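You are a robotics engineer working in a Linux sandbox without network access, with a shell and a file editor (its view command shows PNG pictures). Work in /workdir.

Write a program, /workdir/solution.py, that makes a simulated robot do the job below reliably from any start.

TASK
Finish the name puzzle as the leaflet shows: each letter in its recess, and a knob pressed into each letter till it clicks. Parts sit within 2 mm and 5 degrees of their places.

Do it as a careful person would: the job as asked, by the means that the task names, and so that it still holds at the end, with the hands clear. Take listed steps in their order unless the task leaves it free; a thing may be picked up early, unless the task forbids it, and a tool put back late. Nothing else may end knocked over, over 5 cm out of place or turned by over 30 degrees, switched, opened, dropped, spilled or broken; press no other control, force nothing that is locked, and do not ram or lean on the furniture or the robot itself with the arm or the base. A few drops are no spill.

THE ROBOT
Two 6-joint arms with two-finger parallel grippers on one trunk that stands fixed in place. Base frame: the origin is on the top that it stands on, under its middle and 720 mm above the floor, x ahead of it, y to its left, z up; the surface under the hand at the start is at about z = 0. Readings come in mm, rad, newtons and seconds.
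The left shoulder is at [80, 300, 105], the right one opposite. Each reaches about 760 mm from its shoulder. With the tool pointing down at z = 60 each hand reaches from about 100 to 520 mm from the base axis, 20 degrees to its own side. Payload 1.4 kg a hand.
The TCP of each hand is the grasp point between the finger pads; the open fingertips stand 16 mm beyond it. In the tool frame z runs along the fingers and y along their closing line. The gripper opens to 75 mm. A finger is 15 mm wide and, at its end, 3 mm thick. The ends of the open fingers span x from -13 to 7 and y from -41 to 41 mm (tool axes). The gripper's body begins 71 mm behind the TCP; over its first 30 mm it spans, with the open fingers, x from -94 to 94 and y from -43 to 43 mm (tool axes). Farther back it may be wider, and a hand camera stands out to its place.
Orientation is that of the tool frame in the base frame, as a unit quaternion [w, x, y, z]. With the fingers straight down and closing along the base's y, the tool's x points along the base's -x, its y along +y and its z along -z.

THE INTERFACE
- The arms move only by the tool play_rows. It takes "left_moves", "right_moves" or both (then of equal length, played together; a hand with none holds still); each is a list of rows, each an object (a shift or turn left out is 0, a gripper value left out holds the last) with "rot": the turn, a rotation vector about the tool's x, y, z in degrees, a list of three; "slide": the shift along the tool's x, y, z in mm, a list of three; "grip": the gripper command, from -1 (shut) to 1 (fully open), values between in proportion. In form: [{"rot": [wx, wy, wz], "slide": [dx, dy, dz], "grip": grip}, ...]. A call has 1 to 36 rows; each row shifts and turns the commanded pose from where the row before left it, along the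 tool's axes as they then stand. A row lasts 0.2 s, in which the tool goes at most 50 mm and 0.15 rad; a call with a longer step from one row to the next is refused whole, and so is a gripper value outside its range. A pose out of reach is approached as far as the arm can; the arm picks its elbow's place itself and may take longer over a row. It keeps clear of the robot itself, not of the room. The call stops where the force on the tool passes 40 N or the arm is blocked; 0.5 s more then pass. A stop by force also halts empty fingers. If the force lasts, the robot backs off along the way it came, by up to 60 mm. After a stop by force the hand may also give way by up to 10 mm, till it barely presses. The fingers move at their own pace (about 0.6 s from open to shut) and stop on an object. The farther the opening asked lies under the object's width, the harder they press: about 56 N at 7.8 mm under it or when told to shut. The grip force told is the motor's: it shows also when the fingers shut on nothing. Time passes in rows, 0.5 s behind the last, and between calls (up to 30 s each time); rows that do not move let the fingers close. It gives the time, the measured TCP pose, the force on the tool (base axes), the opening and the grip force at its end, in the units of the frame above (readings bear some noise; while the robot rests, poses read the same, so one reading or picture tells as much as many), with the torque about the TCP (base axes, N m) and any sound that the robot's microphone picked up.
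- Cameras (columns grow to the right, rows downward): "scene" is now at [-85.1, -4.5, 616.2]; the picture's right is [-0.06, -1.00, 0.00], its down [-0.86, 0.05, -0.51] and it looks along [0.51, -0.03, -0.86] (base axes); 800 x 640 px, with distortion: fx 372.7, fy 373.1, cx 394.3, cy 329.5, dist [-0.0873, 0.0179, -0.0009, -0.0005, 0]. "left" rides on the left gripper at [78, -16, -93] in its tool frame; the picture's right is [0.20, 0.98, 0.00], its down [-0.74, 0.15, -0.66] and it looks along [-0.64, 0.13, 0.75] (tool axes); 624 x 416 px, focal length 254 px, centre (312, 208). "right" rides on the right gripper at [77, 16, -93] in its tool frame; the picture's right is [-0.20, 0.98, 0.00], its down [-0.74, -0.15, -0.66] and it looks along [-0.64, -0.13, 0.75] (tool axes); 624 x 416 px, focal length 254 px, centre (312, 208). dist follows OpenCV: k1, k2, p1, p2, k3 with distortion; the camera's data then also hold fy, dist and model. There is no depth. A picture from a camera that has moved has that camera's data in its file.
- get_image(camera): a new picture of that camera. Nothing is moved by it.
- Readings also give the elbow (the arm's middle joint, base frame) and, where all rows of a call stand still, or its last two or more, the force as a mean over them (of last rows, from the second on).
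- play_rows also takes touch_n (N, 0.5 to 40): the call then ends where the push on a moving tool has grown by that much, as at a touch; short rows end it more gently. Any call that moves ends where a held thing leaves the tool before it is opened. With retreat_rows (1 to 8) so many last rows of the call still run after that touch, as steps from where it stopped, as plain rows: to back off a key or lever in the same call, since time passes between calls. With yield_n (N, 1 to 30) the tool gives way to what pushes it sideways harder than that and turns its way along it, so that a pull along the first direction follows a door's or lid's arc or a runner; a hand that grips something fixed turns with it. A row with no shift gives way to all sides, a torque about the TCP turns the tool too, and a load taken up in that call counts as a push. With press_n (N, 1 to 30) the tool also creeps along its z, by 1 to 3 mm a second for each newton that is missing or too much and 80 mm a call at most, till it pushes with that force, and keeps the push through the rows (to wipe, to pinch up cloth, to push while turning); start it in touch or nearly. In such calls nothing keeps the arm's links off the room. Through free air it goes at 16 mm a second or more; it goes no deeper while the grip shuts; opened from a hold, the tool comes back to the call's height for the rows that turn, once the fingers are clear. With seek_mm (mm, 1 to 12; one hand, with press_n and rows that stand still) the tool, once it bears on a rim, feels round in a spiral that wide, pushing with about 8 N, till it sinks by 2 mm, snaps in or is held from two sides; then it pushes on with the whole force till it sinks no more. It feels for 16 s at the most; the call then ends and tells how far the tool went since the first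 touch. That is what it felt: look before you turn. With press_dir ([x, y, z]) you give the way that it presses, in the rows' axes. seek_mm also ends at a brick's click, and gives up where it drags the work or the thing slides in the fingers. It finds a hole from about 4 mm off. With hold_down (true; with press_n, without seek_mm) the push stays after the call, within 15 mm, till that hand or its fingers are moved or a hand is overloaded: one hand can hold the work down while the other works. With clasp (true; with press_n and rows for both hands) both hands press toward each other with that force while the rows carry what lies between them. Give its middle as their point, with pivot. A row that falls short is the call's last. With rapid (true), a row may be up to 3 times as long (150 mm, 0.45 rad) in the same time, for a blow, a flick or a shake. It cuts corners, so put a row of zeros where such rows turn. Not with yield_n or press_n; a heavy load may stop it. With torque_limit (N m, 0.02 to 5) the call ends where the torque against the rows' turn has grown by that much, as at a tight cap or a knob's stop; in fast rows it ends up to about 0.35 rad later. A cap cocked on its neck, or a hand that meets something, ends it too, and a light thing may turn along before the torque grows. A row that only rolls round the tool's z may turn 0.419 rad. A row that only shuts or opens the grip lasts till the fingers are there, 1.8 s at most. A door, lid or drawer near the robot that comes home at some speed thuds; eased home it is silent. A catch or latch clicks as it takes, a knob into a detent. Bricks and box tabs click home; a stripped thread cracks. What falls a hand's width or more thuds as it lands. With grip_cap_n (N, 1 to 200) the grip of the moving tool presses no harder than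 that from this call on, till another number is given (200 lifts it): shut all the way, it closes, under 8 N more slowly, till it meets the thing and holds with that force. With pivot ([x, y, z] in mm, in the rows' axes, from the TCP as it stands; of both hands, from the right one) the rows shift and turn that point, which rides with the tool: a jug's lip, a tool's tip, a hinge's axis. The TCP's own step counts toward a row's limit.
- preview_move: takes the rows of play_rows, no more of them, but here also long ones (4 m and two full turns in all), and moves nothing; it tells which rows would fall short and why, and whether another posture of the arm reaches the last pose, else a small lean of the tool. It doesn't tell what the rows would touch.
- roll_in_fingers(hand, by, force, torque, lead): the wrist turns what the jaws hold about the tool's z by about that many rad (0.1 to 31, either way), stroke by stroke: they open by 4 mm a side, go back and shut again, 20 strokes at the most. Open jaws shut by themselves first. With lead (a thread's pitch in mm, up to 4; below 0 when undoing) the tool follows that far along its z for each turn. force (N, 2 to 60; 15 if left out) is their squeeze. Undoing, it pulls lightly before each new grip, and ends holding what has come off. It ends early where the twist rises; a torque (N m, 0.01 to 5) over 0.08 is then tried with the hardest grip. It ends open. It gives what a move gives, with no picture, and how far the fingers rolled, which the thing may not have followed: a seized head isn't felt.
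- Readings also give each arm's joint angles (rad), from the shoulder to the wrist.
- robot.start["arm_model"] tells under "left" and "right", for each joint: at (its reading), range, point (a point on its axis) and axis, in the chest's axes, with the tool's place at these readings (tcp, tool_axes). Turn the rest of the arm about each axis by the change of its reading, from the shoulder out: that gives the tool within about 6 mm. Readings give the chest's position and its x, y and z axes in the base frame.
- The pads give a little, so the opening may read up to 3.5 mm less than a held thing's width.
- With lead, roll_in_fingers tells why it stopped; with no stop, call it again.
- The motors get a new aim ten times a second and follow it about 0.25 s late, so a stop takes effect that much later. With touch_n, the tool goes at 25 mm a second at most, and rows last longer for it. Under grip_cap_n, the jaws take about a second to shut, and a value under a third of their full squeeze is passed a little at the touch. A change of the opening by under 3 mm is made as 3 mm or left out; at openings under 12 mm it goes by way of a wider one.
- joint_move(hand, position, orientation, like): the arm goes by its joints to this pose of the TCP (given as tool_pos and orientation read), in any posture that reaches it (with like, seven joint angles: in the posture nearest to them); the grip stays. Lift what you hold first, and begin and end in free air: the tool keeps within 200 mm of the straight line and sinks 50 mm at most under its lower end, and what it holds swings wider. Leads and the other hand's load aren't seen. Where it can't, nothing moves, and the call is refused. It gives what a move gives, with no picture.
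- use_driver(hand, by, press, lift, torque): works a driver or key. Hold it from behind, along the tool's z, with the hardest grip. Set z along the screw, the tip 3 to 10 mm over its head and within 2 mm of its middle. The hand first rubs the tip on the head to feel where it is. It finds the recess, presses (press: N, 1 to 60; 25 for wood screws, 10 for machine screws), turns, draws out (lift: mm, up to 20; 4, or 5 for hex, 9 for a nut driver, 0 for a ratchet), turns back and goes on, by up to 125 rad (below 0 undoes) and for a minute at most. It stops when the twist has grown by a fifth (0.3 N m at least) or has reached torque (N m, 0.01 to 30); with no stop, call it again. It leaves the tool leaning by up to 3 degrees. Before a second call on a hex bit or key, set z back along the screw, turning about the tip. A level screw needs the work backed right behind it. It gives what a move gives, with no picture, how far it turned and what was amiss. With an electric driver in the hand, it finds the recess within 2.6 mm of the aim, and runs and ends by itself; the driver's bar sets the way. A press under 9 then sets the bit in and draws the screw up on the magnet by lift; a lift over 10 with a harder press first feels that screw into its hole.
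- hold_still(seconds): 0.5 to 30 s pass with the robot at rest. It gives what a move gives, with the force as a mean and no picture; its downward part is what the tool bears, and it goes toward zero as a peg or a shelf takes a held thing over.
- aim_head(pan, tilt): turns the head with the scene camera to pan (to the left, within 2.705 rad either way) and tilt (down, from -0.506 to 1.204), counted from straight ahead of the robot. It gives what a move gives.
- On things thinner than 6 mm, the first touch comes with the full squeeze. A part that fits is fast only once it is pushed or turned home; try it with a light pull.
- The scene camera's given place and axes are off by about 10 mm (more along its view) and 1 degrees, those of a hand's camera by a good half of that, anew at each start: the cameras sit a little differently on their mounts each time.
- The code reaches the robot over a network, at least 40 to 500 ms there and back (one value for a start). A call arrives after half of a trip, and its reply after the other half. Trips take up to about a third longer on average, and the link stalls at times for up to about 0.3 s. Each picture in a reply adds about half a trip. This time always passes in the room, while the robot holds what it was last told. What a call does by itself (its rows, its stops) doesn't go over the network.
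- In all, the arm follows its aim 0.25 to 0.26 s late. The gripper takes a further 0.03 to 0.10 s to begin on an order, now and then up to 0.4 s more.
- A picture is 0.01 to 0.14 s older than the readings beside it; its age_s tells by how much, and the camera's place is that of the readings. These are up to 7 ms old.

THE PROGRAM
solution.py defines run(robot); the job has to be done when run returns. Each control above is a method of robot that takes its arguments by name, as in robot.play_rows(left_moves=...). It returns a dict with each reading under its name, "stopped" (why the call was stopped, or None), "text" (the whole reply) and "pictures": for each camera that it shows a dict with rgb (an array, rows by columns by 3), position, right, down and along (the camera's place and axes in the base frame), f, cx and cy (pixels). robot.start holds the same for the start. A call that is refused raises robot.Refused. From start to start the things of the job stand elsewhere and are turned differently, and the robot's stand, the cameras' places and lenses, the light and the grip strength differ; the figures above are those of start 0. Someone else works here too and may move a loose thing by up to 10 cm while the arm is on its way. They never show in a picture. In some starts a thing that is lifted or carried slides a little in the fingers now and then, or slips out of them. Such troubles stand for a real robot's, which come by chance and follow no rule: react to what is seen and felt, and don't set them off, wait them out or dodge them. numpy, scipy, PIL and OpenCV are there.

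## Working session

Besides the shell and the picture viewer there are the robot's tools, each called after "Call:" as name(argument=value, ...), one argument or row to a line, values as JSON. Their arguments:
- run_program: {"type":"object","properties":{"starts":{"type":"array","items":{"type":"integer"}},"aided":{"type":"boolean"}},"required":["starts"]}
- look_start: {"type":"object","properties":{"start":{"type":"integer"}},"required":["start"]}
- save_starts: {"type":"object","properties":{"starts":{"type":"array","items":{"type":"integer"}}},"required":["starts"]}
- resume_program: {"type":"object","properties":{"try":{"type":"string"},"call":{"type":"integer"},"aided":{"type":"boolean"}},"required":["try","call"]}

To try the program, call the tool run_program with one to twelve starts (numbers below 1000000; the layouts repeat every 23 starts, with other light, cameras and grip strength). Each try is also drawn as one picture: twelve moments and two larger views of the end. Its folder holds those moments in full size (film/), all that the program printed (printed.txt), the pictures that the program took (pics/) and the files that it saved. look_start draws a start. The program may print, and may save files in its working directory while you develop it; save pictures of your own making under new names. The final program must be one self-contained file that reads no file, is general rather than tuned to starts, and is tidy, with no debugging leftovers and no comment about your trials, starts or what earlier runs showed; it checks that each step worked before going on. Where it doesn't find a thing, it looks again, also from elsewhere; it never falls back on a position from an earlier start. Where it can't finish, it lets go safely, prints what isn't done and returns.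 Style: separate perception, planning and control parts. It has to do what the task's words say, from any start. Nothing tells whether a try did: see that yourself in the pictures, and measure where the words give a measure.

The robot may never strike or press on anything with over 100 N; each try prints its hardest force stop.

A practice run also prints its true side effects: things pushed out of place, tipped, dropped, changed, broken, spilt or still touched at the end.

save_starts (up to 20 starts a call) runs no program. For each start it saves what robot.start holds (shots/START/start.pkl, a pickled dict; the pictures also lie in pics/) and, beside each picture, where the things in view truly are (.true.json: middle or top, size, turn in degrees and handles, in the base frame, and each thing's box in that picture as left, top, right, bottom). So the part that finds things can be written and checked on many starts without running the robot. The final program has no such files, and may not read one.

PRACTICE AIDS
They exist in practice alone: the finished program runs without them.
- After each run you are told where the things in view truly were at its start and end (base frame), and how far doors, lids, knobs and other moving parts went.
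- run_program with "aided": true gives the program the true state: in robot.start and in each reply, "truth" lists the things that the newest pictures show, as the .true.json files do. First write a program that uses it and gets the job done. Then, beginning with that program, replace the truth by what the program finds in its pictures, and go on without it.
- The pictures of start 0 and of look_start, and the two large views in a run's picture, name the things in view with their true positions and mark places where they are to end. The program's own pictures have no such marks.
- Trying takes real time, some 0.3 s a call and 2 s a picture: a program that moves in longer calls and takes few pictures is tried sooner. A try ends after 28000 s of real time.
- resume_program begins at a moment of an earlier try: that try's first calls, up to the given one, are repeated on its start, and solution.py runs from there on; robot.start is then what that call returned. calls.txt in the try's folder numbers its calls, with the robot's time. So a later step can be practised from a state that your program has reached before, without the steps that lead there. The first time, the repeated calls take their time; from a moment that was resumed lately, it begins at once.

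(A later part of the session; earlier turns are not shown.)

View /workdir/dev/m1.png

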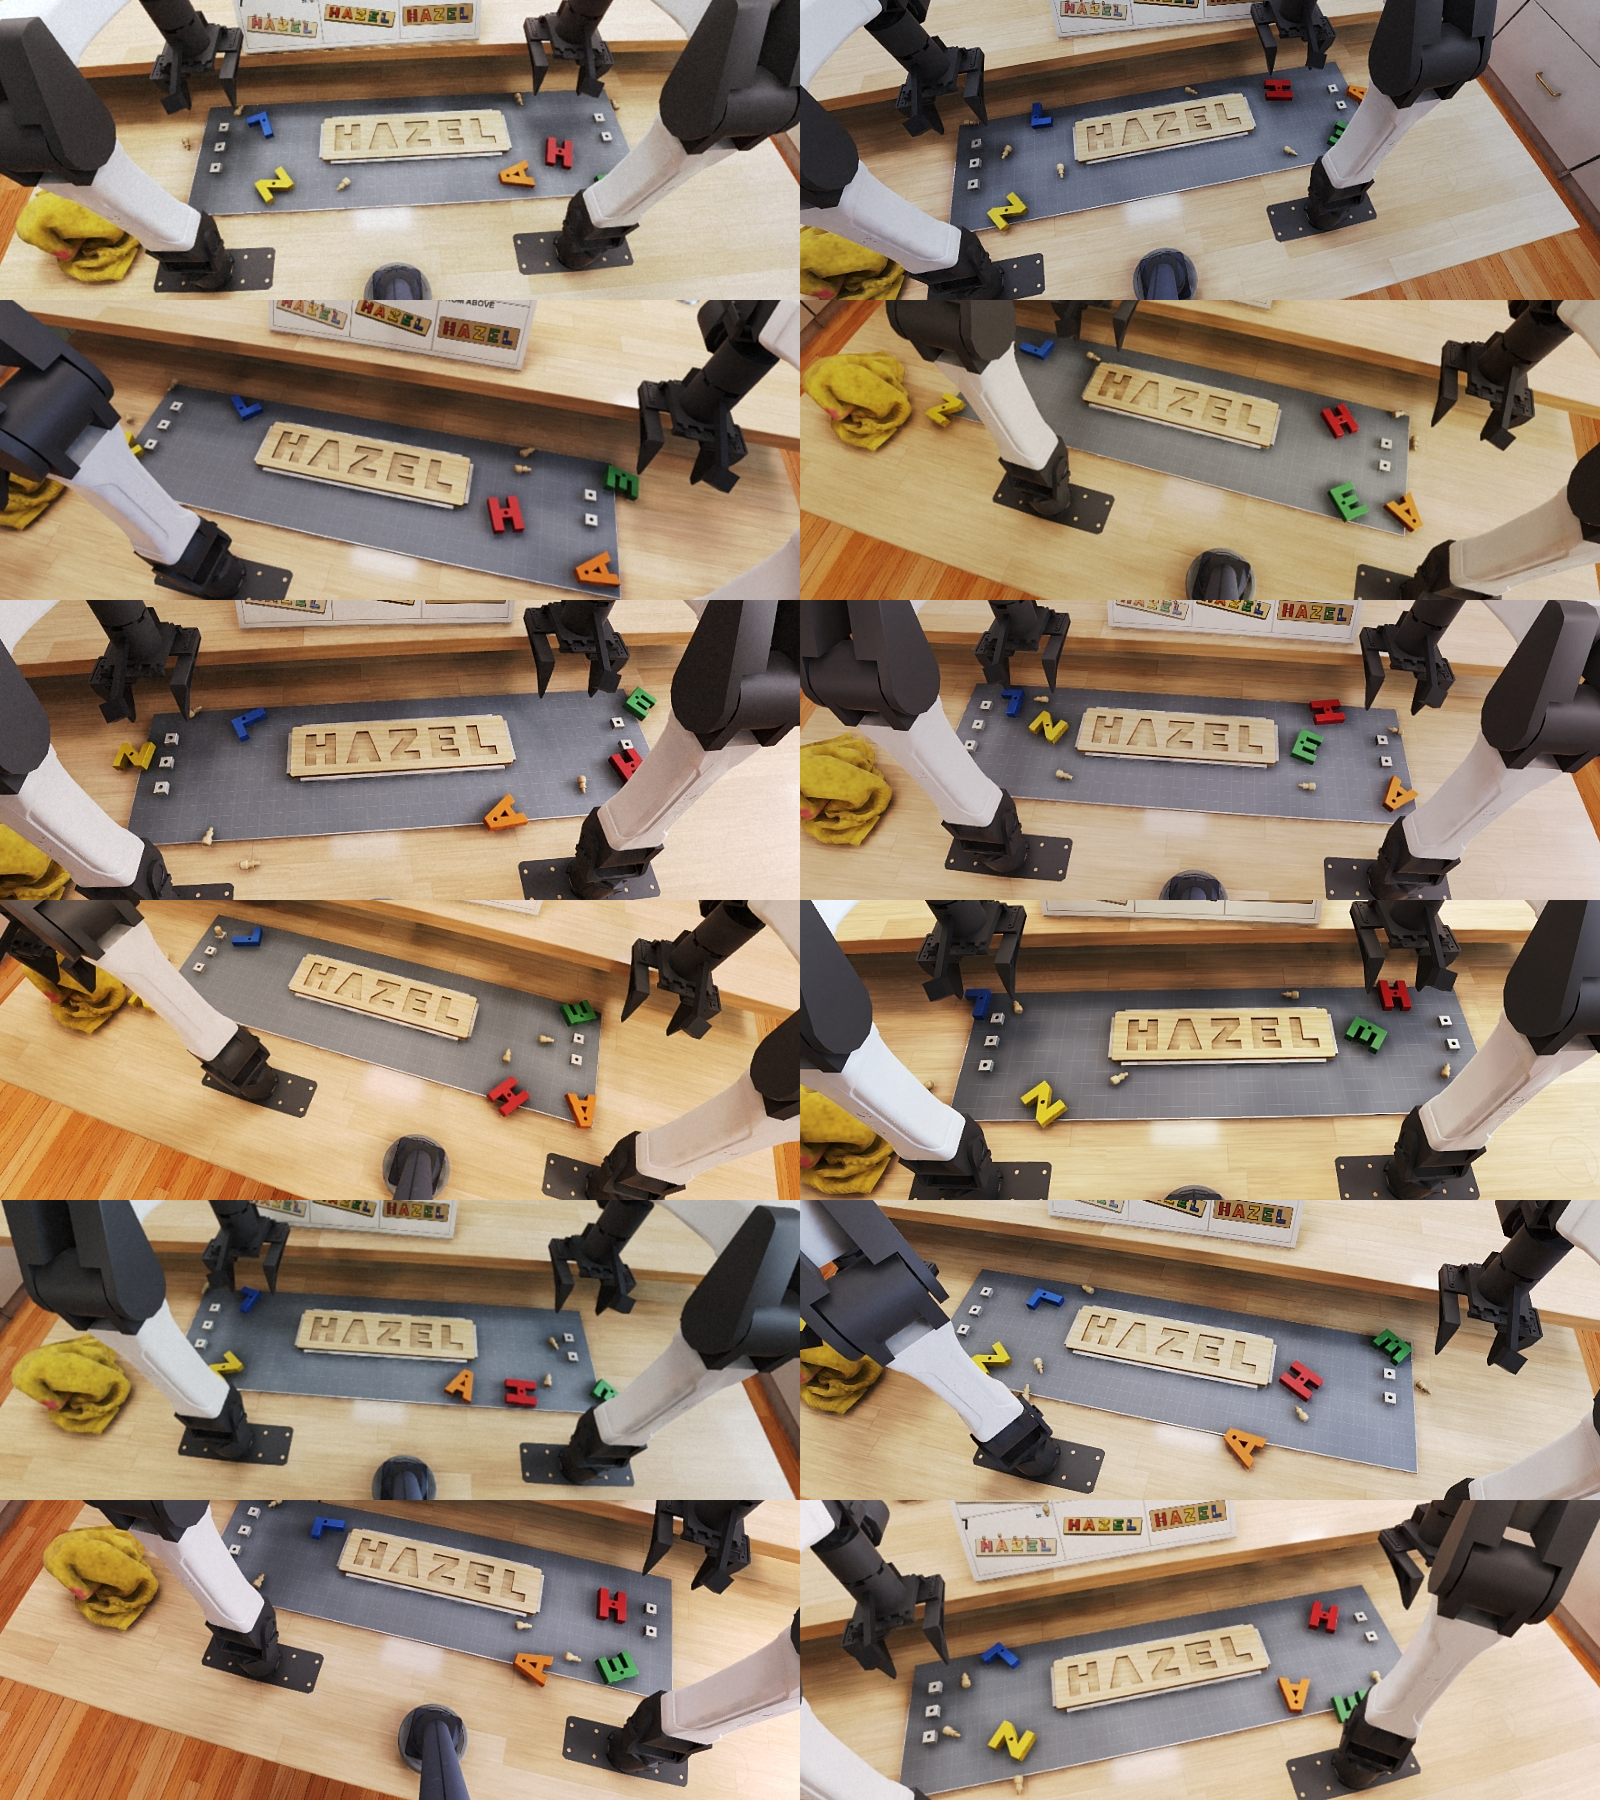

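```bash
cd /workdir; python3 - <<'E'
from PIL import Image
im=Image.open('/workdir/shots/0/pics/000_scene.png').crop((190,10,500,240)).resize((1550,1150),Image.LANCZOS)
im.save('/workdir/dev/m1.png')
E
```

```text
(no output)
```

View /workdir/dev/m1.png

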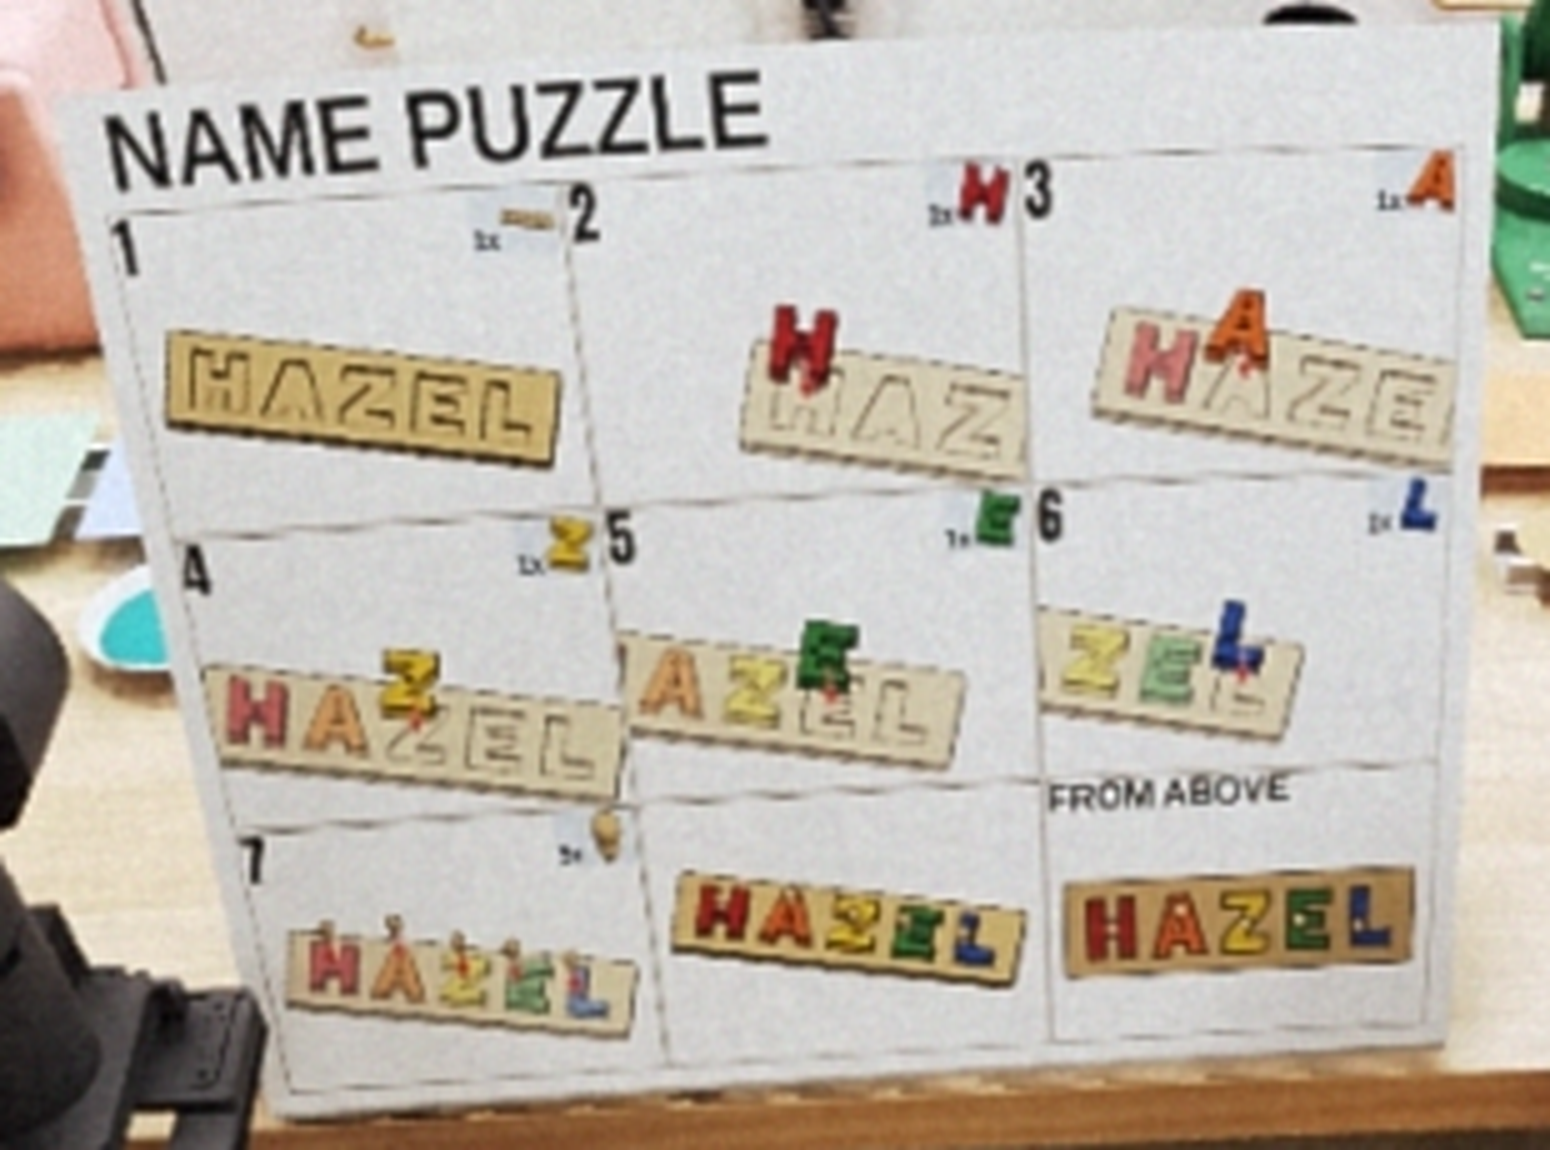

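```bash
cd /workdir; cat > solution.py <<'E'
import numpy as np, os, time
from scipy.spatial.transform import Rotation as Rot
def pose(r,h):
    q=r[h+'_orientation']; return np.array(r[h+'_tool_pos']), Rot.from_quat([q[1],q[2],q[3],q[0]]).as_matrix()
D=np.diag([-1.,1,-1])
def show(tag,r,h):
    p,R=pose(r,h)
    print(tag,r['time_s'],p,np.round(np.degrees(Rot.from_matrix(R@D.T).as_rotvec()),2),r[h+'_contact_force'],r[h+'_gripper_width'],r['stopped'],list(r.get('pictures',{}).keys()))
def run(robot):
    print(os.getcwd(), os.listdir('.'), [a for a in dir(robot) if not a.startswith('_')])
    h='right'
    show('start',robot.start,h)
    r=robot.play_rows(right_moves=[{}]); show('null',r,h); print(r['text']); print(r.keys())
    r=robot.play_rows(right_moves=[{}]); show('null',r,h)
    for i in range(6):
        r=robot.play_rows(right_moves=[{'slide':[0,1,0]}]); show('y+1',r,h)
    for i in range(6):
        r=robot.play_rows(right_moves=[{'slide':[0,-1,0]}]); show('y-1',r,h)
    for i in range(6):
        r=robot.play_rows(right_moves=[{'slide':[1,0,0]}]); show('x+1',r,h)
    for i in range(6):
        r=robot.play_rows(right_moves=[{'slide':[-1,0,0]}]); show('x-1',r,h)
    for i in range(6):
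        r=robot.play_rows(right_moves=[{'slide':[0,0,2]}]); show('z+2',r,h)
    for i in range(6):
        r=robot.play_rows(right_moves=[{'slide':[0,0,-2]}]); show('z-2',r,h)
    r=robot.joint_move(hand=h,position=[260,-320,60],orientation=[0,0,1,0]); show('jm',r,h); print(r['text'])
    r=robot.get_image(camera='right'); print(r.keys(), r['text']); 
    r=robot.play_rows(right_moves=[{}]); show('null',r,h)
    r=robot.joint_move(hand=h,position=[300,-120,60],orientation=[0,0,1,0]); show('jm',r,h)
    r=robot.get_image(camera='right')
    r=robot.joint_move(hand=h,position=[300,-20,60],orientation=[0,0,1,0]); show('jm',r,h)
    r=robot.get_image(camera='right')
    r=robot.joint_move(hand=h,position=[205,-224,50],orientation=[0,0,1,0]); show('jm',r,h)
    r=robot.get_image(camera='right')
    r=robot.joint_move(hand='left',position=[225,86,40],orientation=[0,0,1,0]); show('jm',r,'left')
    r=robot.get_image(camera='left')
    r=robot.get_image(camera='scene')
    r=robot.preview_move(right_moves=[{'slide':[0,500,0]}]); print(r)
E
```

```text
(no output)
```

Call:
run_program(
  starts=[0],
  aided=true,
)

```text
start 0: the program ran to its end; ended at 40 s after 51 calls; force stops 0; side effects: none; picture: runs/004_start0/film.png
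truly, at the start (base frame, mm): puzzle letter middle [239.0, -318.0, 14.0], turned -107.0 degrees; puzzle letter middle [197.0, -224.0, 14.0], turned 6.0 degrees; puzzle letter middle [204.0, 209.0, 14.0], turned 36.0 degrees; puzzle letter middle [158.0, -395.0, 14.0], turned 92.0 degrees; puzzle letter middle [331.0, 252.0, 14.0], turned 111.0 degrees; puzzle knob middle [377.0, 301.0, 12.0], turned 41.0 degrees; puzzle knob middle [199.0, 86.0, 12.0], turned -168.0 degrees; puzzle knob middle [306.0, 399.0, 6.0], turned -95.0 degrees; puzzle knob middle [353.0, -477.0, 6.0], turned -57.0 degrees; puzzle knob middle [369.0, -272.0, 12.0], turned -109.0 degrees; name puzzle base middle [295.0, -50.0, 12.0], turned -90.0 degrees; project board middle [275.0, -50.0, 8.0], turned -90.0 degrees; yellow t-shirt middle [140.0, 540.0, 32.0], its own corners (two of the hem, then the upper outer ends) [[144.0, 461.0, 1.0], [141.0, 533.0, 1.0], [244.0, 579.0, 1.0], [65.0, 479.0, 1.0]], the middle of its top edge [165.0, 634.0, 2.0], 21% lying open; leaflet middle [502.0, 41.0, 273.0], turned -89.0 degrees; dish of teal paint middle [710.0, 340.0, 148.0], turned 90.0 degrees; round gift tag middle [715.0, -288.0, 154.0], turned 90.0 degrees
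truly, at the end (base frame, mm): puzzle letter middle [239.0, -318.0, 14.0], turned -107.0 degrees; puzzle letter middle [197.0, -224.0, 14.0], turned 6.0 degrees; puzzle letter middle [204.0, 209.0, 14.0], turned 36.0 degrees; puzzle letter middle [158.0, -395.0, 14.0], turned 92.0 degrees; puzzle letter middle [331.0, 252.0, 14.0], turned 111.0 degrees; puzzle knob middle [377.0, 301.0, 12.0], turned 41.0 degrees; puzzle knob middle [199.0, 86.0, 12.0], turned -168.0 degrees; puzzle knob middle [306.0, 399.0, 6.0], turned -95.0 degrees; puzzle knob middle [353.0, -477.0, 6.0], turned -57.0 degrees; puzzle knob middle [369.0, -272.0, 12.0], turned -109.0 degrees; project board middle [275.0, -50.0, 8.0], turned -90.0 degrees; name puzzle base middle [295.0, -50.0, 12.0], turned -90.0 degrees; leaflet middle [502.0, 41.0, 273.0], turned -89.0 degrees
35.2 [ 298.9 -119.    60.9] [ 1.15 -0.11  0.46] [-1.9, -2.1, 0.0] 74.9 None []
jm 36.5 [298.1 -19.3  62.6] [1.15 0.23 0.34] [-3.2, -3.4, -1.4] 74.9 None []
jm 38.1 [ 205.1 -221.3   50.8] [ 0.34  0.57 -0.34] [2.2, 1.9, 0.9] 74.9 None []
jm 39.6 [226.1  83.3  45.3] [-1.03  0.   -0.34] [0.8, -0.5, 1.4] 74.9 None []
{'stopped': None, 'text': 'right hand would fall short: row 1 (row 1: the arm would meet the other arm; short by 348.0 mm and 0.0 rad; no clear posture reaches the last pose from here)', 'right hand would fall short': 'row 1 (row 1: the arm would meet the other arm; short by 348.0 mm and 0.0 rad; no clear posture reaches the last pose from here)', 'truth': [{'name': 'puzzle letter', 'centre': [239.0, -318.0, 14.0], 'size': [46.0, 56.0, 15.0], 'yaw': -107.0, 'tilt': 0, 'foot_top_z': [6.0, 21.0]}, {'name': 'puzzle letter', 'centre': [197.0, -224.0, 14.0], 'size': [52.0, 56.0, 15.0], 'yaw': 6.0, 'tilt': 0, 'foot_top_z':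 [6.0, 21.0]}, {'name': 'puzzle letter', 'centre': [204.0, 209.0, 14.0], 'size': [44.0, 56.0, 15.0], 'yaw': 36.0, 'tilt': 0, 'foot_top_z': [6.0, 21.0]}, {'name': 'puzzle letter', 'centre': [158.0, -395.0, 14.0], 'size': [42.0, 56.0, 15.0], 'yaw': 92.0, 'tilt': 0, 'foot_top_z': [6.0, 21.0]}, {'name': 'puzzle letter', 'centre': [331.0, 252.0, 14.0], 'size': [40.0, 56.0, 15.0], 'yaw': 111.0, 'tilt': 0, 'foot_top_z': [6.0, 21.0]}, {'name': 'puzzle knob', 'centre': [377.0, 301.0, 12.0], 'size': [13.0, 13.0, 28.0], 'yaw': 41.0, 'tilt': 83, 'foot_top_z': [3.0, 21.0]}, {'name': 'puzzle knob', 'centre': [199.0, 86.0, 12.0], 'size': [13.0, 13.0, 28.0], 'yaw': -168.0, 'tilt': 83, 'foot_top_z': [3.0, 21.0]}, {'name': 'puzzle knob', 'centre': [306.0, 399.0, 6.0], 'size': [13.0, 13.0, 28.0], 'yaw': -95.0, 'tilt': 83, 'foot_top_z': [-3.0, 15.0]}, {'name': 'puzzle knob', 'centre': [353.0, -477.0, 6.0], 'size': [13.0, 13.0, 28.0], 'yaw': -57.0, 'tilt': 83, 'foot_top_z': [-3.0, 15.0]}, {'name': 'puzzle knob', 'centre': [369.0, -272.0, 12.0], 'size': [13.0, 13.0, 28.0], 'yaw': -109.0, 'tilt': 83, 'foot_top_z': [3.0, 21.0]}, {'name': 'project board', 'centre': [275.0, -50.0, 8.0], 'size': [840.0, 240.0, 16.0], 'yaw': -90.0, 'tilt': 0, 'foot_top_z': [0.0, 16.0]}, {'name': 'name puzzle base', 'centre': [295.0, -50.0, 12.0], 'size': [350.0, 92.0, 12.0], 'yaw': -90.0, 'tilt': 0, 'foot_top_z': [6.0, 18.0]}, {'name': 'leaflet', 'centre': [502.0, 41.0, 273.0], 'size': [420.0, 193.0, 265.0], 'yaw': -89.0, 'tilt': 0, 'foot_top_z': [140.0, 405.0]}], 'pictures': {}}
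```

```bash
cd /workdir; ls -R runs/004_start0; cut -c1-400 runs/004_start0/printed.txt; tail -12 runs/004_start0/calls.txt
```

```text
runs/004_start0:
calls.txt
film
film.png
pics
printed.txt
solution.py

runs/004_start0/film:
00_0s.png
01_6s.png
02_11s.png
03_11s.png
04_16s.png
05_21s.png
06_26s.png
07_31s.png
08_36s.png
09_36s.png
10_40s.png
11_40s.png

runs/004_start0/pics:
000_left.json
000_left.png
000_right.json
000_right.png
000_scene.json
000_scene.png
046_right.json
046_right.png
049_right.json
049_right.png
052_right.json
052_right.png
054_right.json
054_right.png
056_left.json
056_left.png
057_scene.json
057_scene.png
/workdir/runs/004_start0 ['.link', 'solution.py', 'printed.txt', 'pics'] ['Refused', 'start']
start 0.0 [ 305.4 -296.3  127.2] [0.69 0.92 1.15] [0.0, -0.2, 0.5] 74.9 None ['scene', 'right', 'left']
null 0.8 [ 305.3 -296.1  127.2] [0.69 0.92 1.26] [1.5, 0.4, -0.1] 74.9 None []
time_s: 0.8
left_tool_pos: [305.1, 295.0, 136.7]
left_orientation: [-0.006, -0.001, 1.0, -0.005]
left_contact_force: [0.5, 0.0, -0.6]
left_mean force: [0.08, -0.05, 0.01]
left_wrist_torque: [-0.01, 0.0, -0.02]
left_gripper_width: 74.9
left_grasp_force: 0.0
left_joint angles: [0.01, 0.075, 0.0, 1.703, 1.375, 1.559, 0.012]
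left_elbow: [100.0, 299.9, 368.1]
right_tool_pos: [305.3, -296.1, 127.2]
right_orientation: [-0.008, -0.011, 1.0, 0.006]
right_contact_force: [1.5, 0.4, -0.1]
right_mean force: [0.24, 0.11, -0.19]
right_wrist_torque: [-0.02, 0.0, 0.06]
right_gripper_width: 74.9
right_grasp_force: 0.0
right_joint angles: [0.01, 0.08, 0.0, 1.737, 1.342, 1.559, -0.012]
right_elbow: [101.0, -300.1, 368.0]
right joints allow a turn about the tool's z of: [2.094, -2.094]
chest position: [0.0, -0.0, 105.0]
chest axes: [[1.0, 0.0, 0.0], [0.0, 1.0, 0.0], [0.0, 0.0, 1.0]]
head pan, tilt: [-0.061, 1.037]
dict_keys(['stopped', 'text', 'time_s', 'left_tool_pos', 'left_orientation', 'left_contact_force', 'left_mean force', 'left_wrist_torque', 'left_gripper_width', 'left_grasp_force', 'left_joint angles', 'left_elbow', 'right_tool_pos', 'right_orientation', 'right_contact_force', 'right_mean force', 'right_wrist_torque', 'right_gripper_width', 'right_grasp_force', 'right_joint angles', 'right_elbow',
null 1.7 [ 305.3 -296.1  127.2] [0.69 0.92 1.26] [-0.1, -0.2, 0.3] 74.9 None []
y+1 2.5 [ 305.5 -295.5  127.4] [0.69 0.92 1.37] [-0.4, 0.1, 0.0] 74.9 None []
y+1 3.3 [ 305.5 -295.5  127.4] [0.69 0.92 1.37] [-0.6, -0.4, -0.7] 74.9 None []
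y+1 4.2 [ 305.4 -294.5  127.1] [0.69 0.92 1.37] [-0.5, -1.1, -0.2] 74.9 None []
y+1 5.0 [ 305.4 -293.9  127.4] [0.69 0.92 1.49] [0.4, -1.2, 0.2] 74.9 None []
y+1 5.8 [ 305.3 -293.3  127.1] [0.69 0.92 1.49] [-0.3, 0.6, 0.2] 74.9 None []
y+1 6.7 [ 305.1 -292.6  127.4] [0.69 0.92 1.49] [1.0, -0.7, -0.4] 74.9 None []
y-1 7.5 [ 305.1 -292.6  127.4] [0.69 0.92 1.49] [0.2, -1.0, 0.5] 74.9 None []
y-1 8.4 [ 305.  -293.   127.4] [0.69 0.92 1.37] [0.6, 0.0, 0.1] 74.9 None []
y-1 9.2 [ 305.4 -293.9  127.1] [0.69 0.92 1.26] [0.6, -0.1, -0.5] 74.9 None []
y-1 10.1 [ 305.5 -294.   127.1] [0.69 0.92 1.15] [1.1, 0.0, 0.6] 74.9 None []
y-1 10.9 [ 305.1 -294.6  127.1] [0.69 0.92 1.15] [-0.3, 1.1, -0.2] 74.9 None []
y-1 11.7 [ 305.2 -295.   127.3] [0.69 0.92 1.03] [-1.0, 0.7, -0.2] 74.9 None []
x+1 12.6 [ 305.2 -295.5  127.3] [0.69 0.92 1.03] [0.8, 1.7, 0.2] 74.9 None []
x+1 13.4 [ 305.2 -295.4  127.2] [0.69 0.92 1.03] [0.9, 0.7, -0.1] 74.9 None []
x+1 14.2 [ 305.  -295.4  127.1] [0.69 0.92 1.03] [1.3, 1.0, 1.3] 74.9 None []
x+1 15.1 [ 303.2 -295.3  125.7] [0.69 1.26 0.92] [2.4, 0.5, 0.9] 74.9 None []
x+1 15.9 [ 301.6 -295.7  125.6] [0.69 1.37 0.92] [2.4, 0.3, 1.1] 74.9 None []
x+1 16.8 [ 301.  -295.6  125.7] [0.69 1.37 0.92] [1.9, 0.0, -0.1] 74.9 None []
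x-1 17.6 [ 301.2 -295.7  125.6] [0.69 1.26 0.92] [1.8, 1.3, -0.6] 74.9 None []
x-1 18.4 [ 301.1 -295.7  125.7] [0.69 1.37 0.92] [0.9, 1.2, 0.1] 74.9 None []
x-1 19.3 [ 301.1 -295.8  125.7] [0.69 1.37 0.92] [-0.5, 0.6, -0.7] 74.9 None []
x-1 20.1 [ 301.2 -295.8  125.8] [0.69 1.37 0.92] [-0.7, 0.3, -1.0] 74.9 None []
x-1 21.0 [ 301.8 -295.6  126.4] [0.69 1.26 0.92] [-1.8, 0.2, -1.3] 74.9 None []
x-1 21.8 [ 302.8 -295.8  126.8] [0.69 1.15 1.03] [-1.6, -0.8, -0.3] 74.9 None []
z+2 22.6 [ 303.2 -295.4  127.2] [0.69 1.03 1.15] [-0.3, 0.0, -0.1] 74.9 None []
z+2 23.5 [ 305.1 -295.5  126.8] [0.69 0.57 1.03] [-0.2, 0.0, 0.6] 74.9 None []
z+2 24.3 [ 304.3 -295.6  124.7] [0.69 0.69 1.15] [0.5, -0.3, 1.1] 74.9 None []
z+2 25.2 [ 304.5 -295.3  122.6] [0.69 0.57 1.15] [1.2, -0.5, 1.0] 74.9 None []
z+2 26.0 [ 304.  -295.8  120.9] [0.69 0.8  1.03] [0.3, 0.0, 1.1] 74.9 None []
z+2 26.8 [ 304.9 -295.3  118.1] [0.69 0.57 1.15] [-0.1, 0.3, 1.1] 74.9 None []
z-2 27.7 [ 304.6 -295.2  118.3] [0.69 0.69 1.15] [-0.2, 0.0, -0.7] 74.9 None []
z-2 28.5 [ 304.2 -296.   118.8] [0.69 0.69 1.03] [0.1, -0.4, -0.4] 74.9 None []
z-2 29.3 [ 304.8 -295.3  119.4] [0.69 0.57 1.15] [-2.6, -0.2, -0.4] 74.9 None []
z-2 30.2 [ 305.7 -295.3  122.6] [0.69 0.46 1.15] [-2.1, -0.1, -0.8] 74.9 None []
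z-2 31.0 [ 305.3 -295.5  124.5] [0.69 0.57 1.03] [-1.9, 0.5, -0.5] 74.9 None []
z-2 31.9 [ 304.9 -295.8  126.9] [0.69 0.57 1.03] [-2.0, -0.1, -1.3] 74.9 None []
jm 33.0 [ 261.7 -317.6   60.9] [ 0.34  0.23 -0.23] [2.3, 0.1, 0.5] 74.9 None []
time_s: 33.0
left_tool_pos: [305.1, 295.1, 136.7]
left_orientation: [-0.006, -0.001, 1.0, -0.005]
left_contact_force: [-0.4, 0.0, 0.2]
left_wrist_torque: [0.01, -0.01, 0.02]
left_gripper_width: 74.9
left_grasp_force: 0.1
left_joint angles: [0.01, 0.075, 0.0, 1.703, 1.375, 1.56, 0.012]
left_elbow: [100.0, 299.9, 368.1]
right_tool_pos: [261.7, -317.6, 60.9]
right_orientation: [-0.002, 0.002, 1.0, 0.003]
right_contact_force: [2.3, 0.1, 0.5]
right_wrist_torque: [0.02, 0.06, -0.06]
right_gripper_width: 74.9
right_grasp_force: 0.1
right_joint angles: [-0.077, -0.059, 0.0, 2.142, 1.065, 1.564, -0.072]
right_elbow: [63.9, -299.9, 369.0]
chest position: [0.0, -0.0, 105.0]
chest axes: [[1.0, 0.0, 0.0], [0.0, 1.0, 0.0], [0.0, 0.0, 1.0]]
head pan, tilt: [-0.061, 1.037]
dict_keys(['stopped', 'text', 'taken', 'truth', 'pictures']) taken
null 34.0 [ 261.5 -317.6   60.8] [ 0.34  0.34 -0.34] [2.1, 0.4, 0.9] 74.9 None []
jm 35.2 [ 298.9 -119.    60.9] [ 1.15 -0.11  0.46] [-1.9, -2.1, 0.0] 74.9 None []
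jm 36.5 [298.1 -19.3  62.6] [1.15 0.23 0.34] [-3.2, -3.4, -1.4] 74.9 None []
jm 38.1 [ 205.1 -221.3   50.8] [ 0.34  0.57 -0.34] [2.2, 1.9, 0.9] 74.9 None []
jm 39.6 [226.1  83.3  45.3] [-1.03  0.   -0.34] [0.8, -0.5, 1.4] 74.9 None []
{'stopped': None, 'text': 'right hand would fall short: row 1 (row 1: the arm would meet the other arm; short by 348.0 mm and 0.0 rad; no clear posture reaches the last pose from here)', 'right hand would fall short': 'row 1 (row 1: the arm would meet the other arm; short by 348.0 mm and 0.0 rad; no clear posture reaches the last pose from here)', 'truth': [{'name': 'puzzle letter', 'centre': [239
40 33.1 s get_image
41 34.0 s play_rows
42 35.2 s joint_move
43 35.4 s get_image
44 36.5 s joint_move
45 36.6 s get_image
46 38.1 s joint_move
47 38.2 s get_image
48 39.6 s joint_move
49 39.8 s get_image
50 40.0 s get_image
51 40.2 s preview_move
```

```bash
cd /workdir; cat > dev/mont.py <<'E'
import sys
from PIL import Image, ImageDraw
# usage: mont.py out cols scale files...
out,cols,sc=sys.argv[1],int(sys.argv[2]),float(sys.argv[3])
ims=[]
for f in sys.argv[4:]:
    box=None
    if ':' in f:
        f,b=f.split(':'); box=tuple(int(x) for x in b.split(','))
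    im=Image.open(f).convert('RGB')
    if box: im=im.crop(box)
    im=im.resize((int(im.width*sc),int(im.height*sc)),Image.BICUBIC)
    ImageDraw.Draw(im).text((3,3),f.split('/')[-1],fill=(0,255,255))
    ims.append(im)
w=max(i.width for i in ims);h=max(i.height for i in ims)
W=Image.new('RGB',(w*cols,h*((len(ims)+cols-1)//cols)))
for i,im in enumerate(ims): W.paste(im,((i%cols)*w,(i//cols)*h))
W.save(out)
E
cd runs/004_start0/pics; python3 /workdir/dev/mont.py /workdir/dev/m1.png 2 1.4 046_right.png 049_right.png 052_right.png 054_right.png 056_left.png
```

```text
(no output)
```

View /workdir/dev/m1.png

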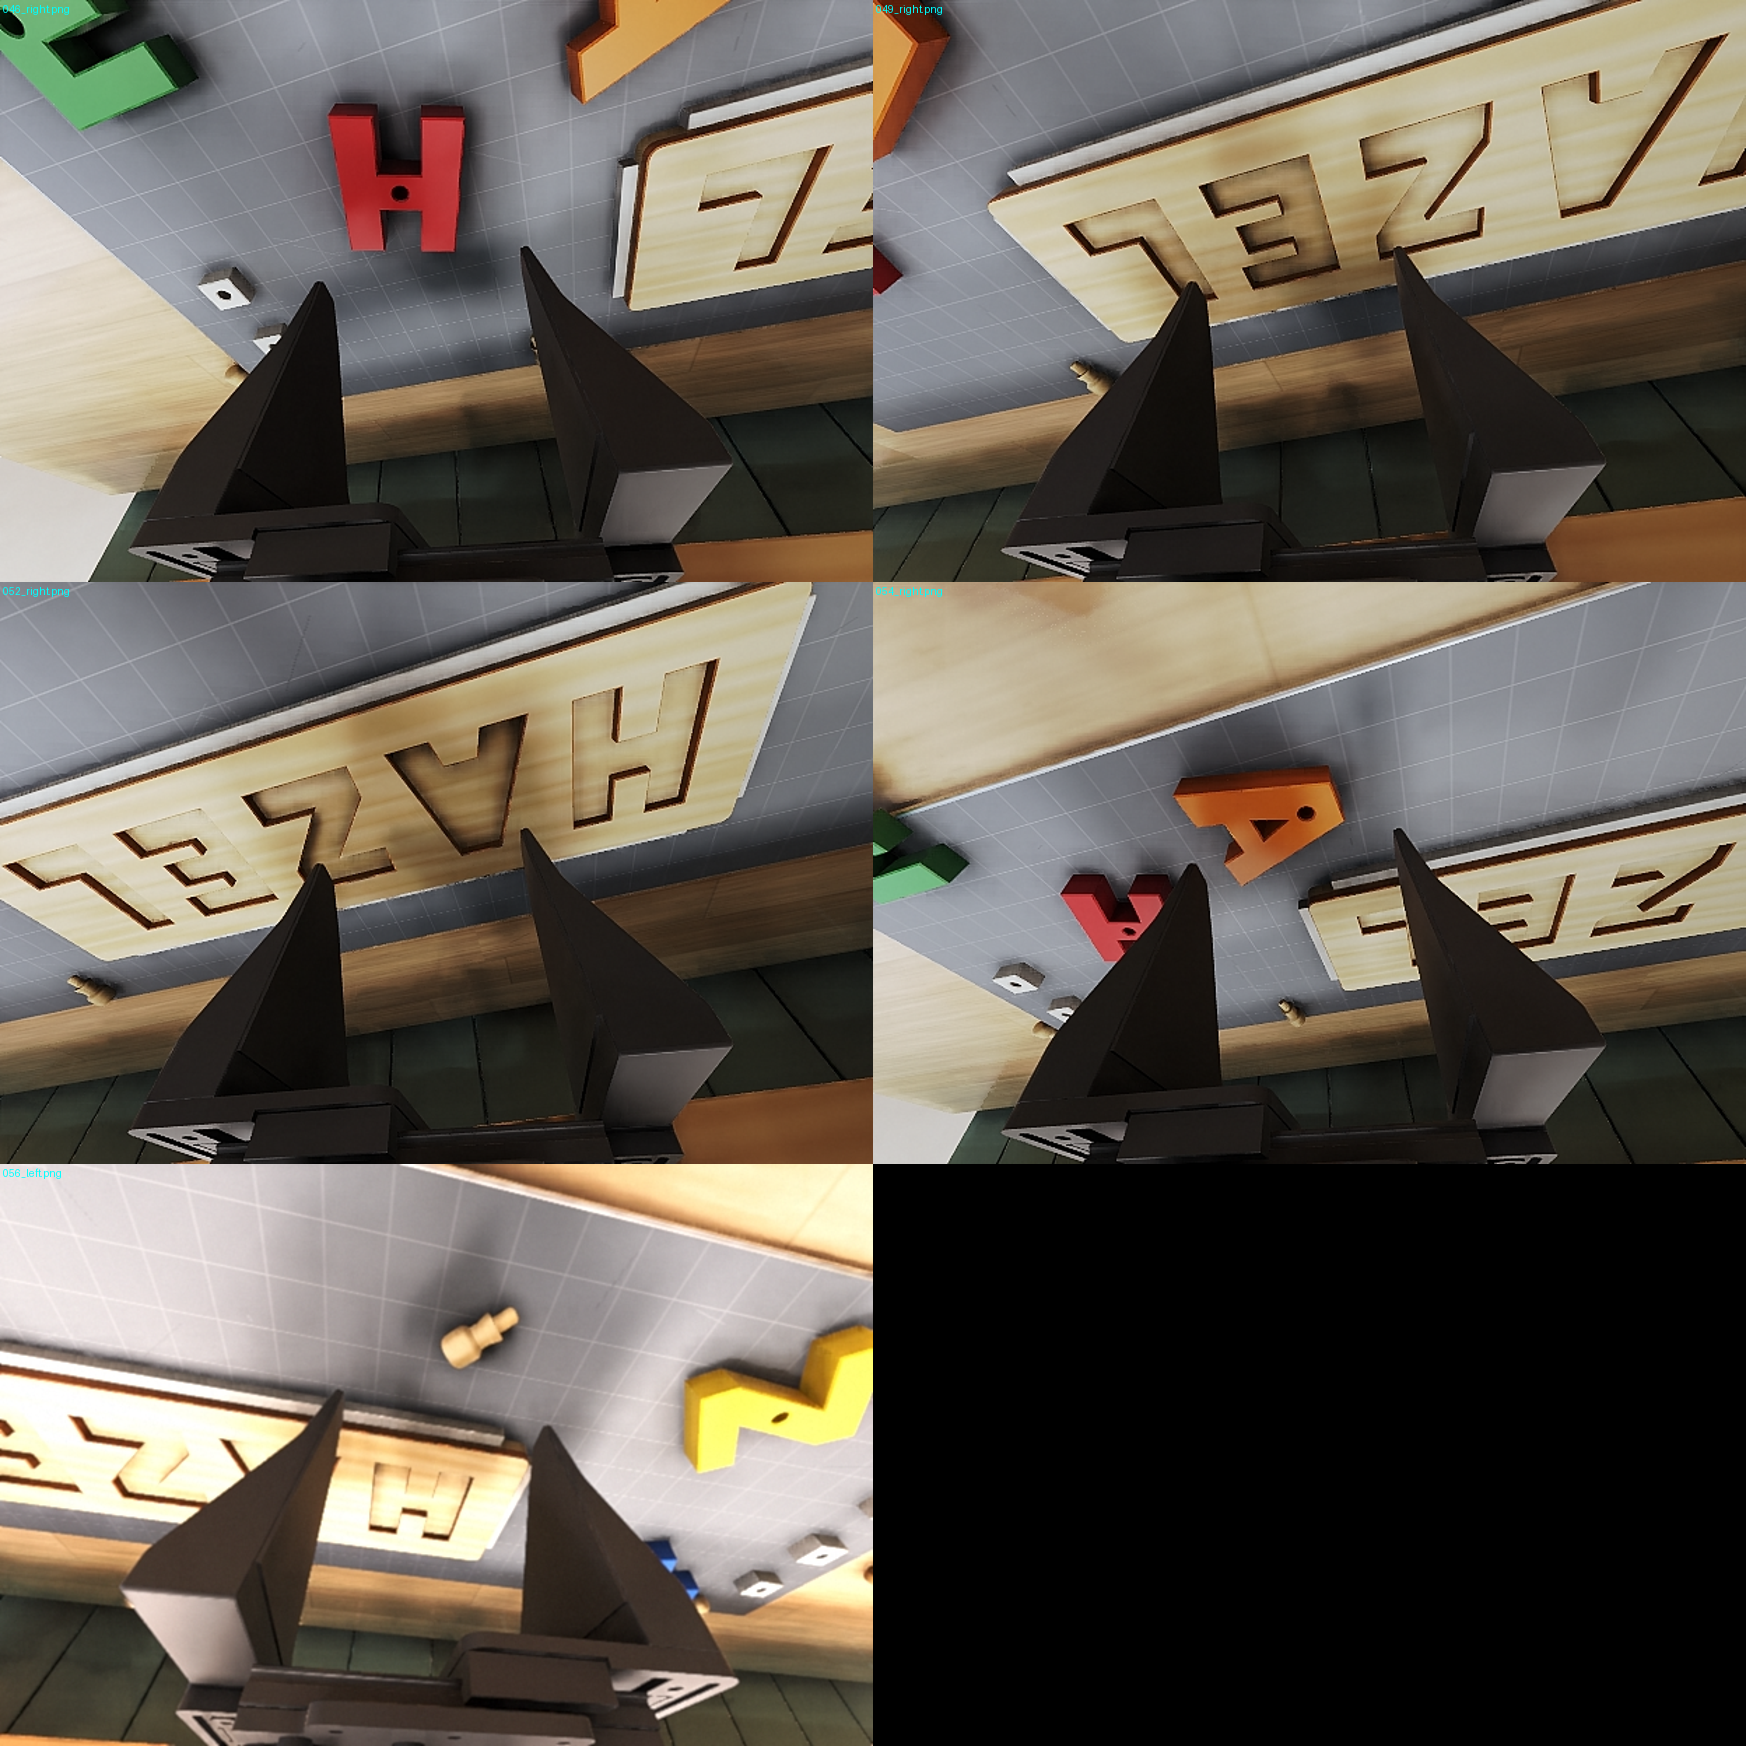

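```bash
cd /workdir; cat > dev/kin.py <<'E'
import numpy as np, pickle
from scipy.spatial.transform import Rotation as Rot
def rot(v): return Rot.from_rotvec(v).as_matrix()
def T(R=np.eye(3),p=(0,0,0)):
    M=np.eye(4); M[:3,:3]=R; M[:3,3]=p; return M
DOWN=np.diag([-1.,1,-1])
class Kin:
    def __init__(s,start,h):
        m=start['arm_model'][h]; idx=[0,1,3,4,5,6]
        s.at=np.array(m['at'])[idx]; s.lim=np.array(m['range'])[idx]
        s.pt=np.array(m['point'])[idx]+np.array(start['chest position']); s.ax=np.array(m['axis'])[idx]
        s.ax/=np.linalg.norm(s.ax,axis=1)[:,None]
        s.M=T(Rot.from_matrix(np.array(m['tool_axes']).T).as_matrix(),np.array(m['tcp'])+np.array(start['chest position']))
    def fk(s,q,full=False):
        A=np.eye(4); P=[];W=[]
        for i in range(6):
            P.append(A[:3,:3]@s.pt[i]+A[:3,3]); W.append(A[:3,:3]@s.ax[i])
            R=rot(s.ax[i]*(q[i]-s.at[i])); A=A@T(R,s.pt[i]-R@s.pt[i])
        return (A@s.M,np.array(P),np.array(W)) if full else A@s.M
    def ik(s,G,q=None):
        q=s.at.copy() if q is None else q.copy()
        for it in range(60):
            A,P,W=s.fk(q,True)
            e=np.r_[G[:3,3]-A[:3,3],200*Rot.from_matrix(G[:3,:3]@A[:3,:3].T).as_rotvec()]
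            if np.linalg.norm(e)<0.05: return q
            J=np.r_[np.cross(W,A[:3,3]-P).T,200*W.T]
            d=J.T@np.linalg.solve(J@J.T+25*np.eye(6),e); d*=min(1,0.4/np.abs(d).max())
            q=np.clip(q+d,s.lim[:,0],s.lim[:,1])
        return None
E
python3 - <<'E'
import sys; sys.path.insert(0,'/workdir/dev')
from kin import *
st=pickle.load(open('/workdir/shots/0/start.pkl','rb'))
np.set_printoptions(precision=2,suppress=True,linewidth=150)
k=Kin(st,'right')
print(k.fk(np.array([-0.077,-0.059,2.142,1.065,1.564,-0.072])))
for h in ['right','left']:
  k=Kin(st,h)
  A,P,W=k.fk(np.array([0,0,np.pi/2,np.pi/2,np.pi/2,0]),True); print(A,P,W,sep='\n')
k=Kin(st,'right')
for roll in [0,90]:
  for r in [60,80,100,150,200,300,400,440,460,480,500]:
    print(roll,r,k.ik(T(rot([0,0,np.radians(roll)])@DOWN,[60+r,-300,28])))
E
```

```text
[[  -1.      0.01   -0.01  261.25]
 [   0.01    1.      0.01 -317.59]
 [   0.01    0.01   -1.     60.8 ]
 [   0.      0.      0.      1.  ]]
[[  -1.      0.     -0.    281.06]
 [   0.      1.     -0.   -300.03]
 [   0.     -0.     -1.    188.75]
 [   0.      0.      0.      1.  ]]
[[  60.   -300.     64.1 ]
 [  80.   -299.99  105.  ]
 [  80.01 -299.99  369.04]
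 [ 324.99 -299.96  428.99]
 [ 364.49 -300.02  355.02]
 [ 325.05 -300.06  319.68]]
[[ 0.  0.  1.]
 [ 0.  1.  0.]
 [ 0.  1.  0.]
 [ 0.  1.  0.]
 [-1.  0.  0.]
 [-0. -0. -1.]]
[[ -1.    -0.    -0.   281.01]
 [ -0.     1.     0.   300.01]
 [  0.     0.    -1.   188.73]
 [  0.     0.     0.     1.  ]]
[[ 60.   300.    64.1 ]
 [ 80.   300.   105.  ]
 [ 80.   299.99 369.04]
 [325.02 299.95 429.01]
 [364.54 300.03 355.  ]
 [324.98 300.03 319.7 ]]
[[ 0.  0. -1.]
 [ 0.  1.  0.]
 [ 0.  1.  0.]
 [ 0.  1.  0.]
 [ 1. -0. -0.]
 [ 0. -0.  1.]]
0 60 [ 0.   -0.67  2.66  1.16  1.57  0.  ]
0 80 [ 0.   -0.56  2.61  1.09  1.57  0.  ]
0 100 [ 0.   -0.46  2.57  1.04  1.57  0.  ]
0 150 [ 0.   -0.23  2.42  0.95  1.57  0.  ]
0 200 [ 0.   -0.03  2.25  0.92  1.57  0.  ]
0 300 [0.   0.34 1.82 0.98 1.57 0.  ]
0 400 [0.   0.72 1.23 1.19 1.57 0.  ]
0 440 [0.   0.93 0.86 1.35 1.57 0.  ]
0 460 [0.   1.1  0.53 1.51 1.57 0.  ]
0 480 None
0 500 None
90 60 [ 0.63 -0.85  2.7   1.28  1.57 -0.94]
90 80 [ 0.5  -0.75  2.68  1.21  1.57 -1.07]
90 100 [ 0.41 -0.64  2.65  1.14  1.57 -1.16]
90 150 [ 0.29 -0.4   2.53  1.01  1.57 -1.29]
90 200 [ 0.22 -0.18  2.39  0.94  1.57 -1.35]
90 300 [ 0.15  0.19  2.01  0.94  1.57 -1.43]
90 400 [ 0.11  0.55  1.51  1.08  1.57 -1.46]
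90 440 [ 0.1   0.71  1.24  1.19  1.57 -1.47]
90 460 [ 0.1   0.81  1.08  1.25  1.57 -1.48]
90 480 [ 0.09  0.92  0.88  1.34  1.57 -1.48]
90 500 [ 0.09  1.08  0.58  1.48  1.57 -1.48]
```

```bash
cd /workdir; python3 - <<'E'
import cv2,numpy as np,json
for s in range(25):
    o=f'{s:2d}'
    for c in ['scene','left','right']:
        im=cv2.imread(f'shots/{s}/pics/000_{c}.png'); g=cv2.cvtColor(im,cv2.COLOR_BGR2GRAY).astype(float)
        j=json.load(open(f'shots/{s}/pics/000_{c}.json'))
        g1=cv2.GaussianBlur(g,(0,0),1.5)
        sh=np.percentile(np.abs(cv2.Laplacian(g,-1)),99)/np.percentile(np.abs(cv2.Laplacian(g1,-1)),99)
        o+=f' | {c} f{j["f"]:.0f} mean{g.mean():4.0f} sat{(im.max(2)>252).mean():.2f} sharp{sh:4.1f} {"D" if "dist" in j else ""}'
    print(o)
E
python3 dev/mont.py dev/m1.png 5 0.55 $(for s in 1 2 3 4 5 6 7 8 9 10 11 12 13 14 15; do echo shots/$s/pics/000_left.png shots/$s/pics/000_right.png; done)
```

```text
 0 | scene f373 mean 152 sat0.01 sharp 6.4 D | left f254 mean 155 sat0.32 sharp 4.3  | right f254 mean 113 sat0.00 sharp11.0 
 1 | scene f358 mean 128 sat0.00 sharp 9.7 D | left f254 mean  98 sat0.00 sharp 3.9  | right f254 mean 112 sat0.00 sharp 6.6 
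 2 | scene f426 mean 141 sat0.00 sharp 5.5 D | left f254 mean 126 sat0.00 sharp 3.4  | right f254 mean 104 sat0.00 sharp 9.4 
 3 | scene f406 mean 137 sat0.00 sharp 6.2 D | left f254 mean 105 sat0.00 sharp 6.1  | right f254 mean 146 sat0.02 sharp 3.8 
 4 | scene f453 mean 140 sat0.00 sharp 9.3 D | left f254 mean 104 sat0.00 sharp 3.7  | right f254 mean 114 sat0.00 sharp 5.8 
 5 | scene f405 mean 142 sat0.00 sharp 9.2 D | left f254 mean 123 sat0.00 sharp 5.5  | right f254 mean 137 sat0.00 sharp 4.9 
 6 | scene f382 mean 154 sat0.00 sharp 8.6 D | left f254 mean 139 sat0.00 sharp 6.4  | right f254 mean 142 sat0.09 sharp10.4 
 7 | scene f449 mean 146 sat0.01 sharp 9.4 D | left f254 mean 110 sat0.03 sharp 5.8  | right f254 mean 107 sat0.00 sharp 4.2 
 8 | scene f344 mean 131 sat0.00 sharp 5.2 D | left f254 mean 102 sat0.00 sharp 4.8  | right f254 mean 128 sat0.00 sharp 4.3 
 9 | scene f417 mean 154 sat0.00 sharp 9.4 D | left f254 mean 126 sat0.00 sharp 5.8  | right f254 mean 162 sat0.22 sharp11.4 
10 | scene f399 mean 136 sat0.02 sharp 8.3 D | left f254 mean 113 sat0.00 sharp 5.2  | right f254 mean 117 sat0.00 sharp 4.7 
11 | scene f433 mean 163 sat0.01 sharp 6.4 D | left f254 mean 129 sat0.01 sharp 7.1  | right f254 mean 110 sat0.00 sharp 8.9 
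12 | scene f445 mean 137 sat0.00 sharp 8.5 D | left f254 mean 127 sat0.00 sharp 3.8  | right f254 mean 130 sat0.00 sharp 6.9 
13 | scene f346 mean 135 sat0.00 sharp 8.9 D | left f254 mean 111 sat0.00 sharp 4.9  | right f254 mean 125 sat0.04 sharp 3.7 
14 | scene f348 mean 147 sat0.00 sharp 5.2 D | left f254 mean 107 sat0.00 sharp 4.3  | right f254 mean 143 sat0.01 sharp 8.8 
15 | scene f456 mean 140 sat0.00 sharp 6.1 D | left f254 mean 108 sat0.00 sharp 5.7  | right f254 mean 101 sat0.00 sharp 6.0 
16 | scene f442 mean 138 sat0.00 sharp 9.1 D | left f254 mean  98 sat0.00 sharp 4.9  | right f254 mean 125 sat0.02 sharp 8.5 
17 | scene f399 mean 137 sat0.00 sharp 5.8 D | left f254 mean 104 sat0.00 sharp 5.1  | right f254 mean 128 sat0.04 sharp 5.3 
18 | scene f383 mean 119 sat0.00 sharp 9.4 D | left f254 mean 104 sat0.00 sharp 4.7  | right f254 mean 108 sat0.00 sharp 4.1 
19 | scene f391 mean 153 sat0.00 sharp 9.1 D | left f254 mean 125 sat0.00 sharp 4.3  | right f254 mean 124 sat0.00 sharp 6.6 
20 | scene f356 mean 151 sat0.00 sharp 6.6 D | left f254 mean 126 sat0.00 sharp 6.8  | right f254 mean 106 sat0.00 sharp 3.3 
21 | scene f429 mean 144 sat0.00 sharp 5.3 D | left f254 mean 118 sat0.00 sharp 6.3  | right f254 mean 135 sat0.00 sharp 7.0 
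22 | scene f368 mean 142 sat0.00 sharp 9.4 D | left f254 mean  96 sat0.00 sharp 3.7  | right f254 mean 122 sat0.00 sharp 4.4 
23 | scene f417 mean 184 sat0.33 sharp 9.5 D | left f254 mean 121 sat0.00 sharp 6.9  | right f254 mean 130 sat0.03 sharp 6.4 
24 | scene f389 mean 137 sat0.00 sharp 5.0 D | left f254 mean 115 sat0.00 sharp 6.8  | right f254 mean 115 sat0.00 sharp 8.3 
```

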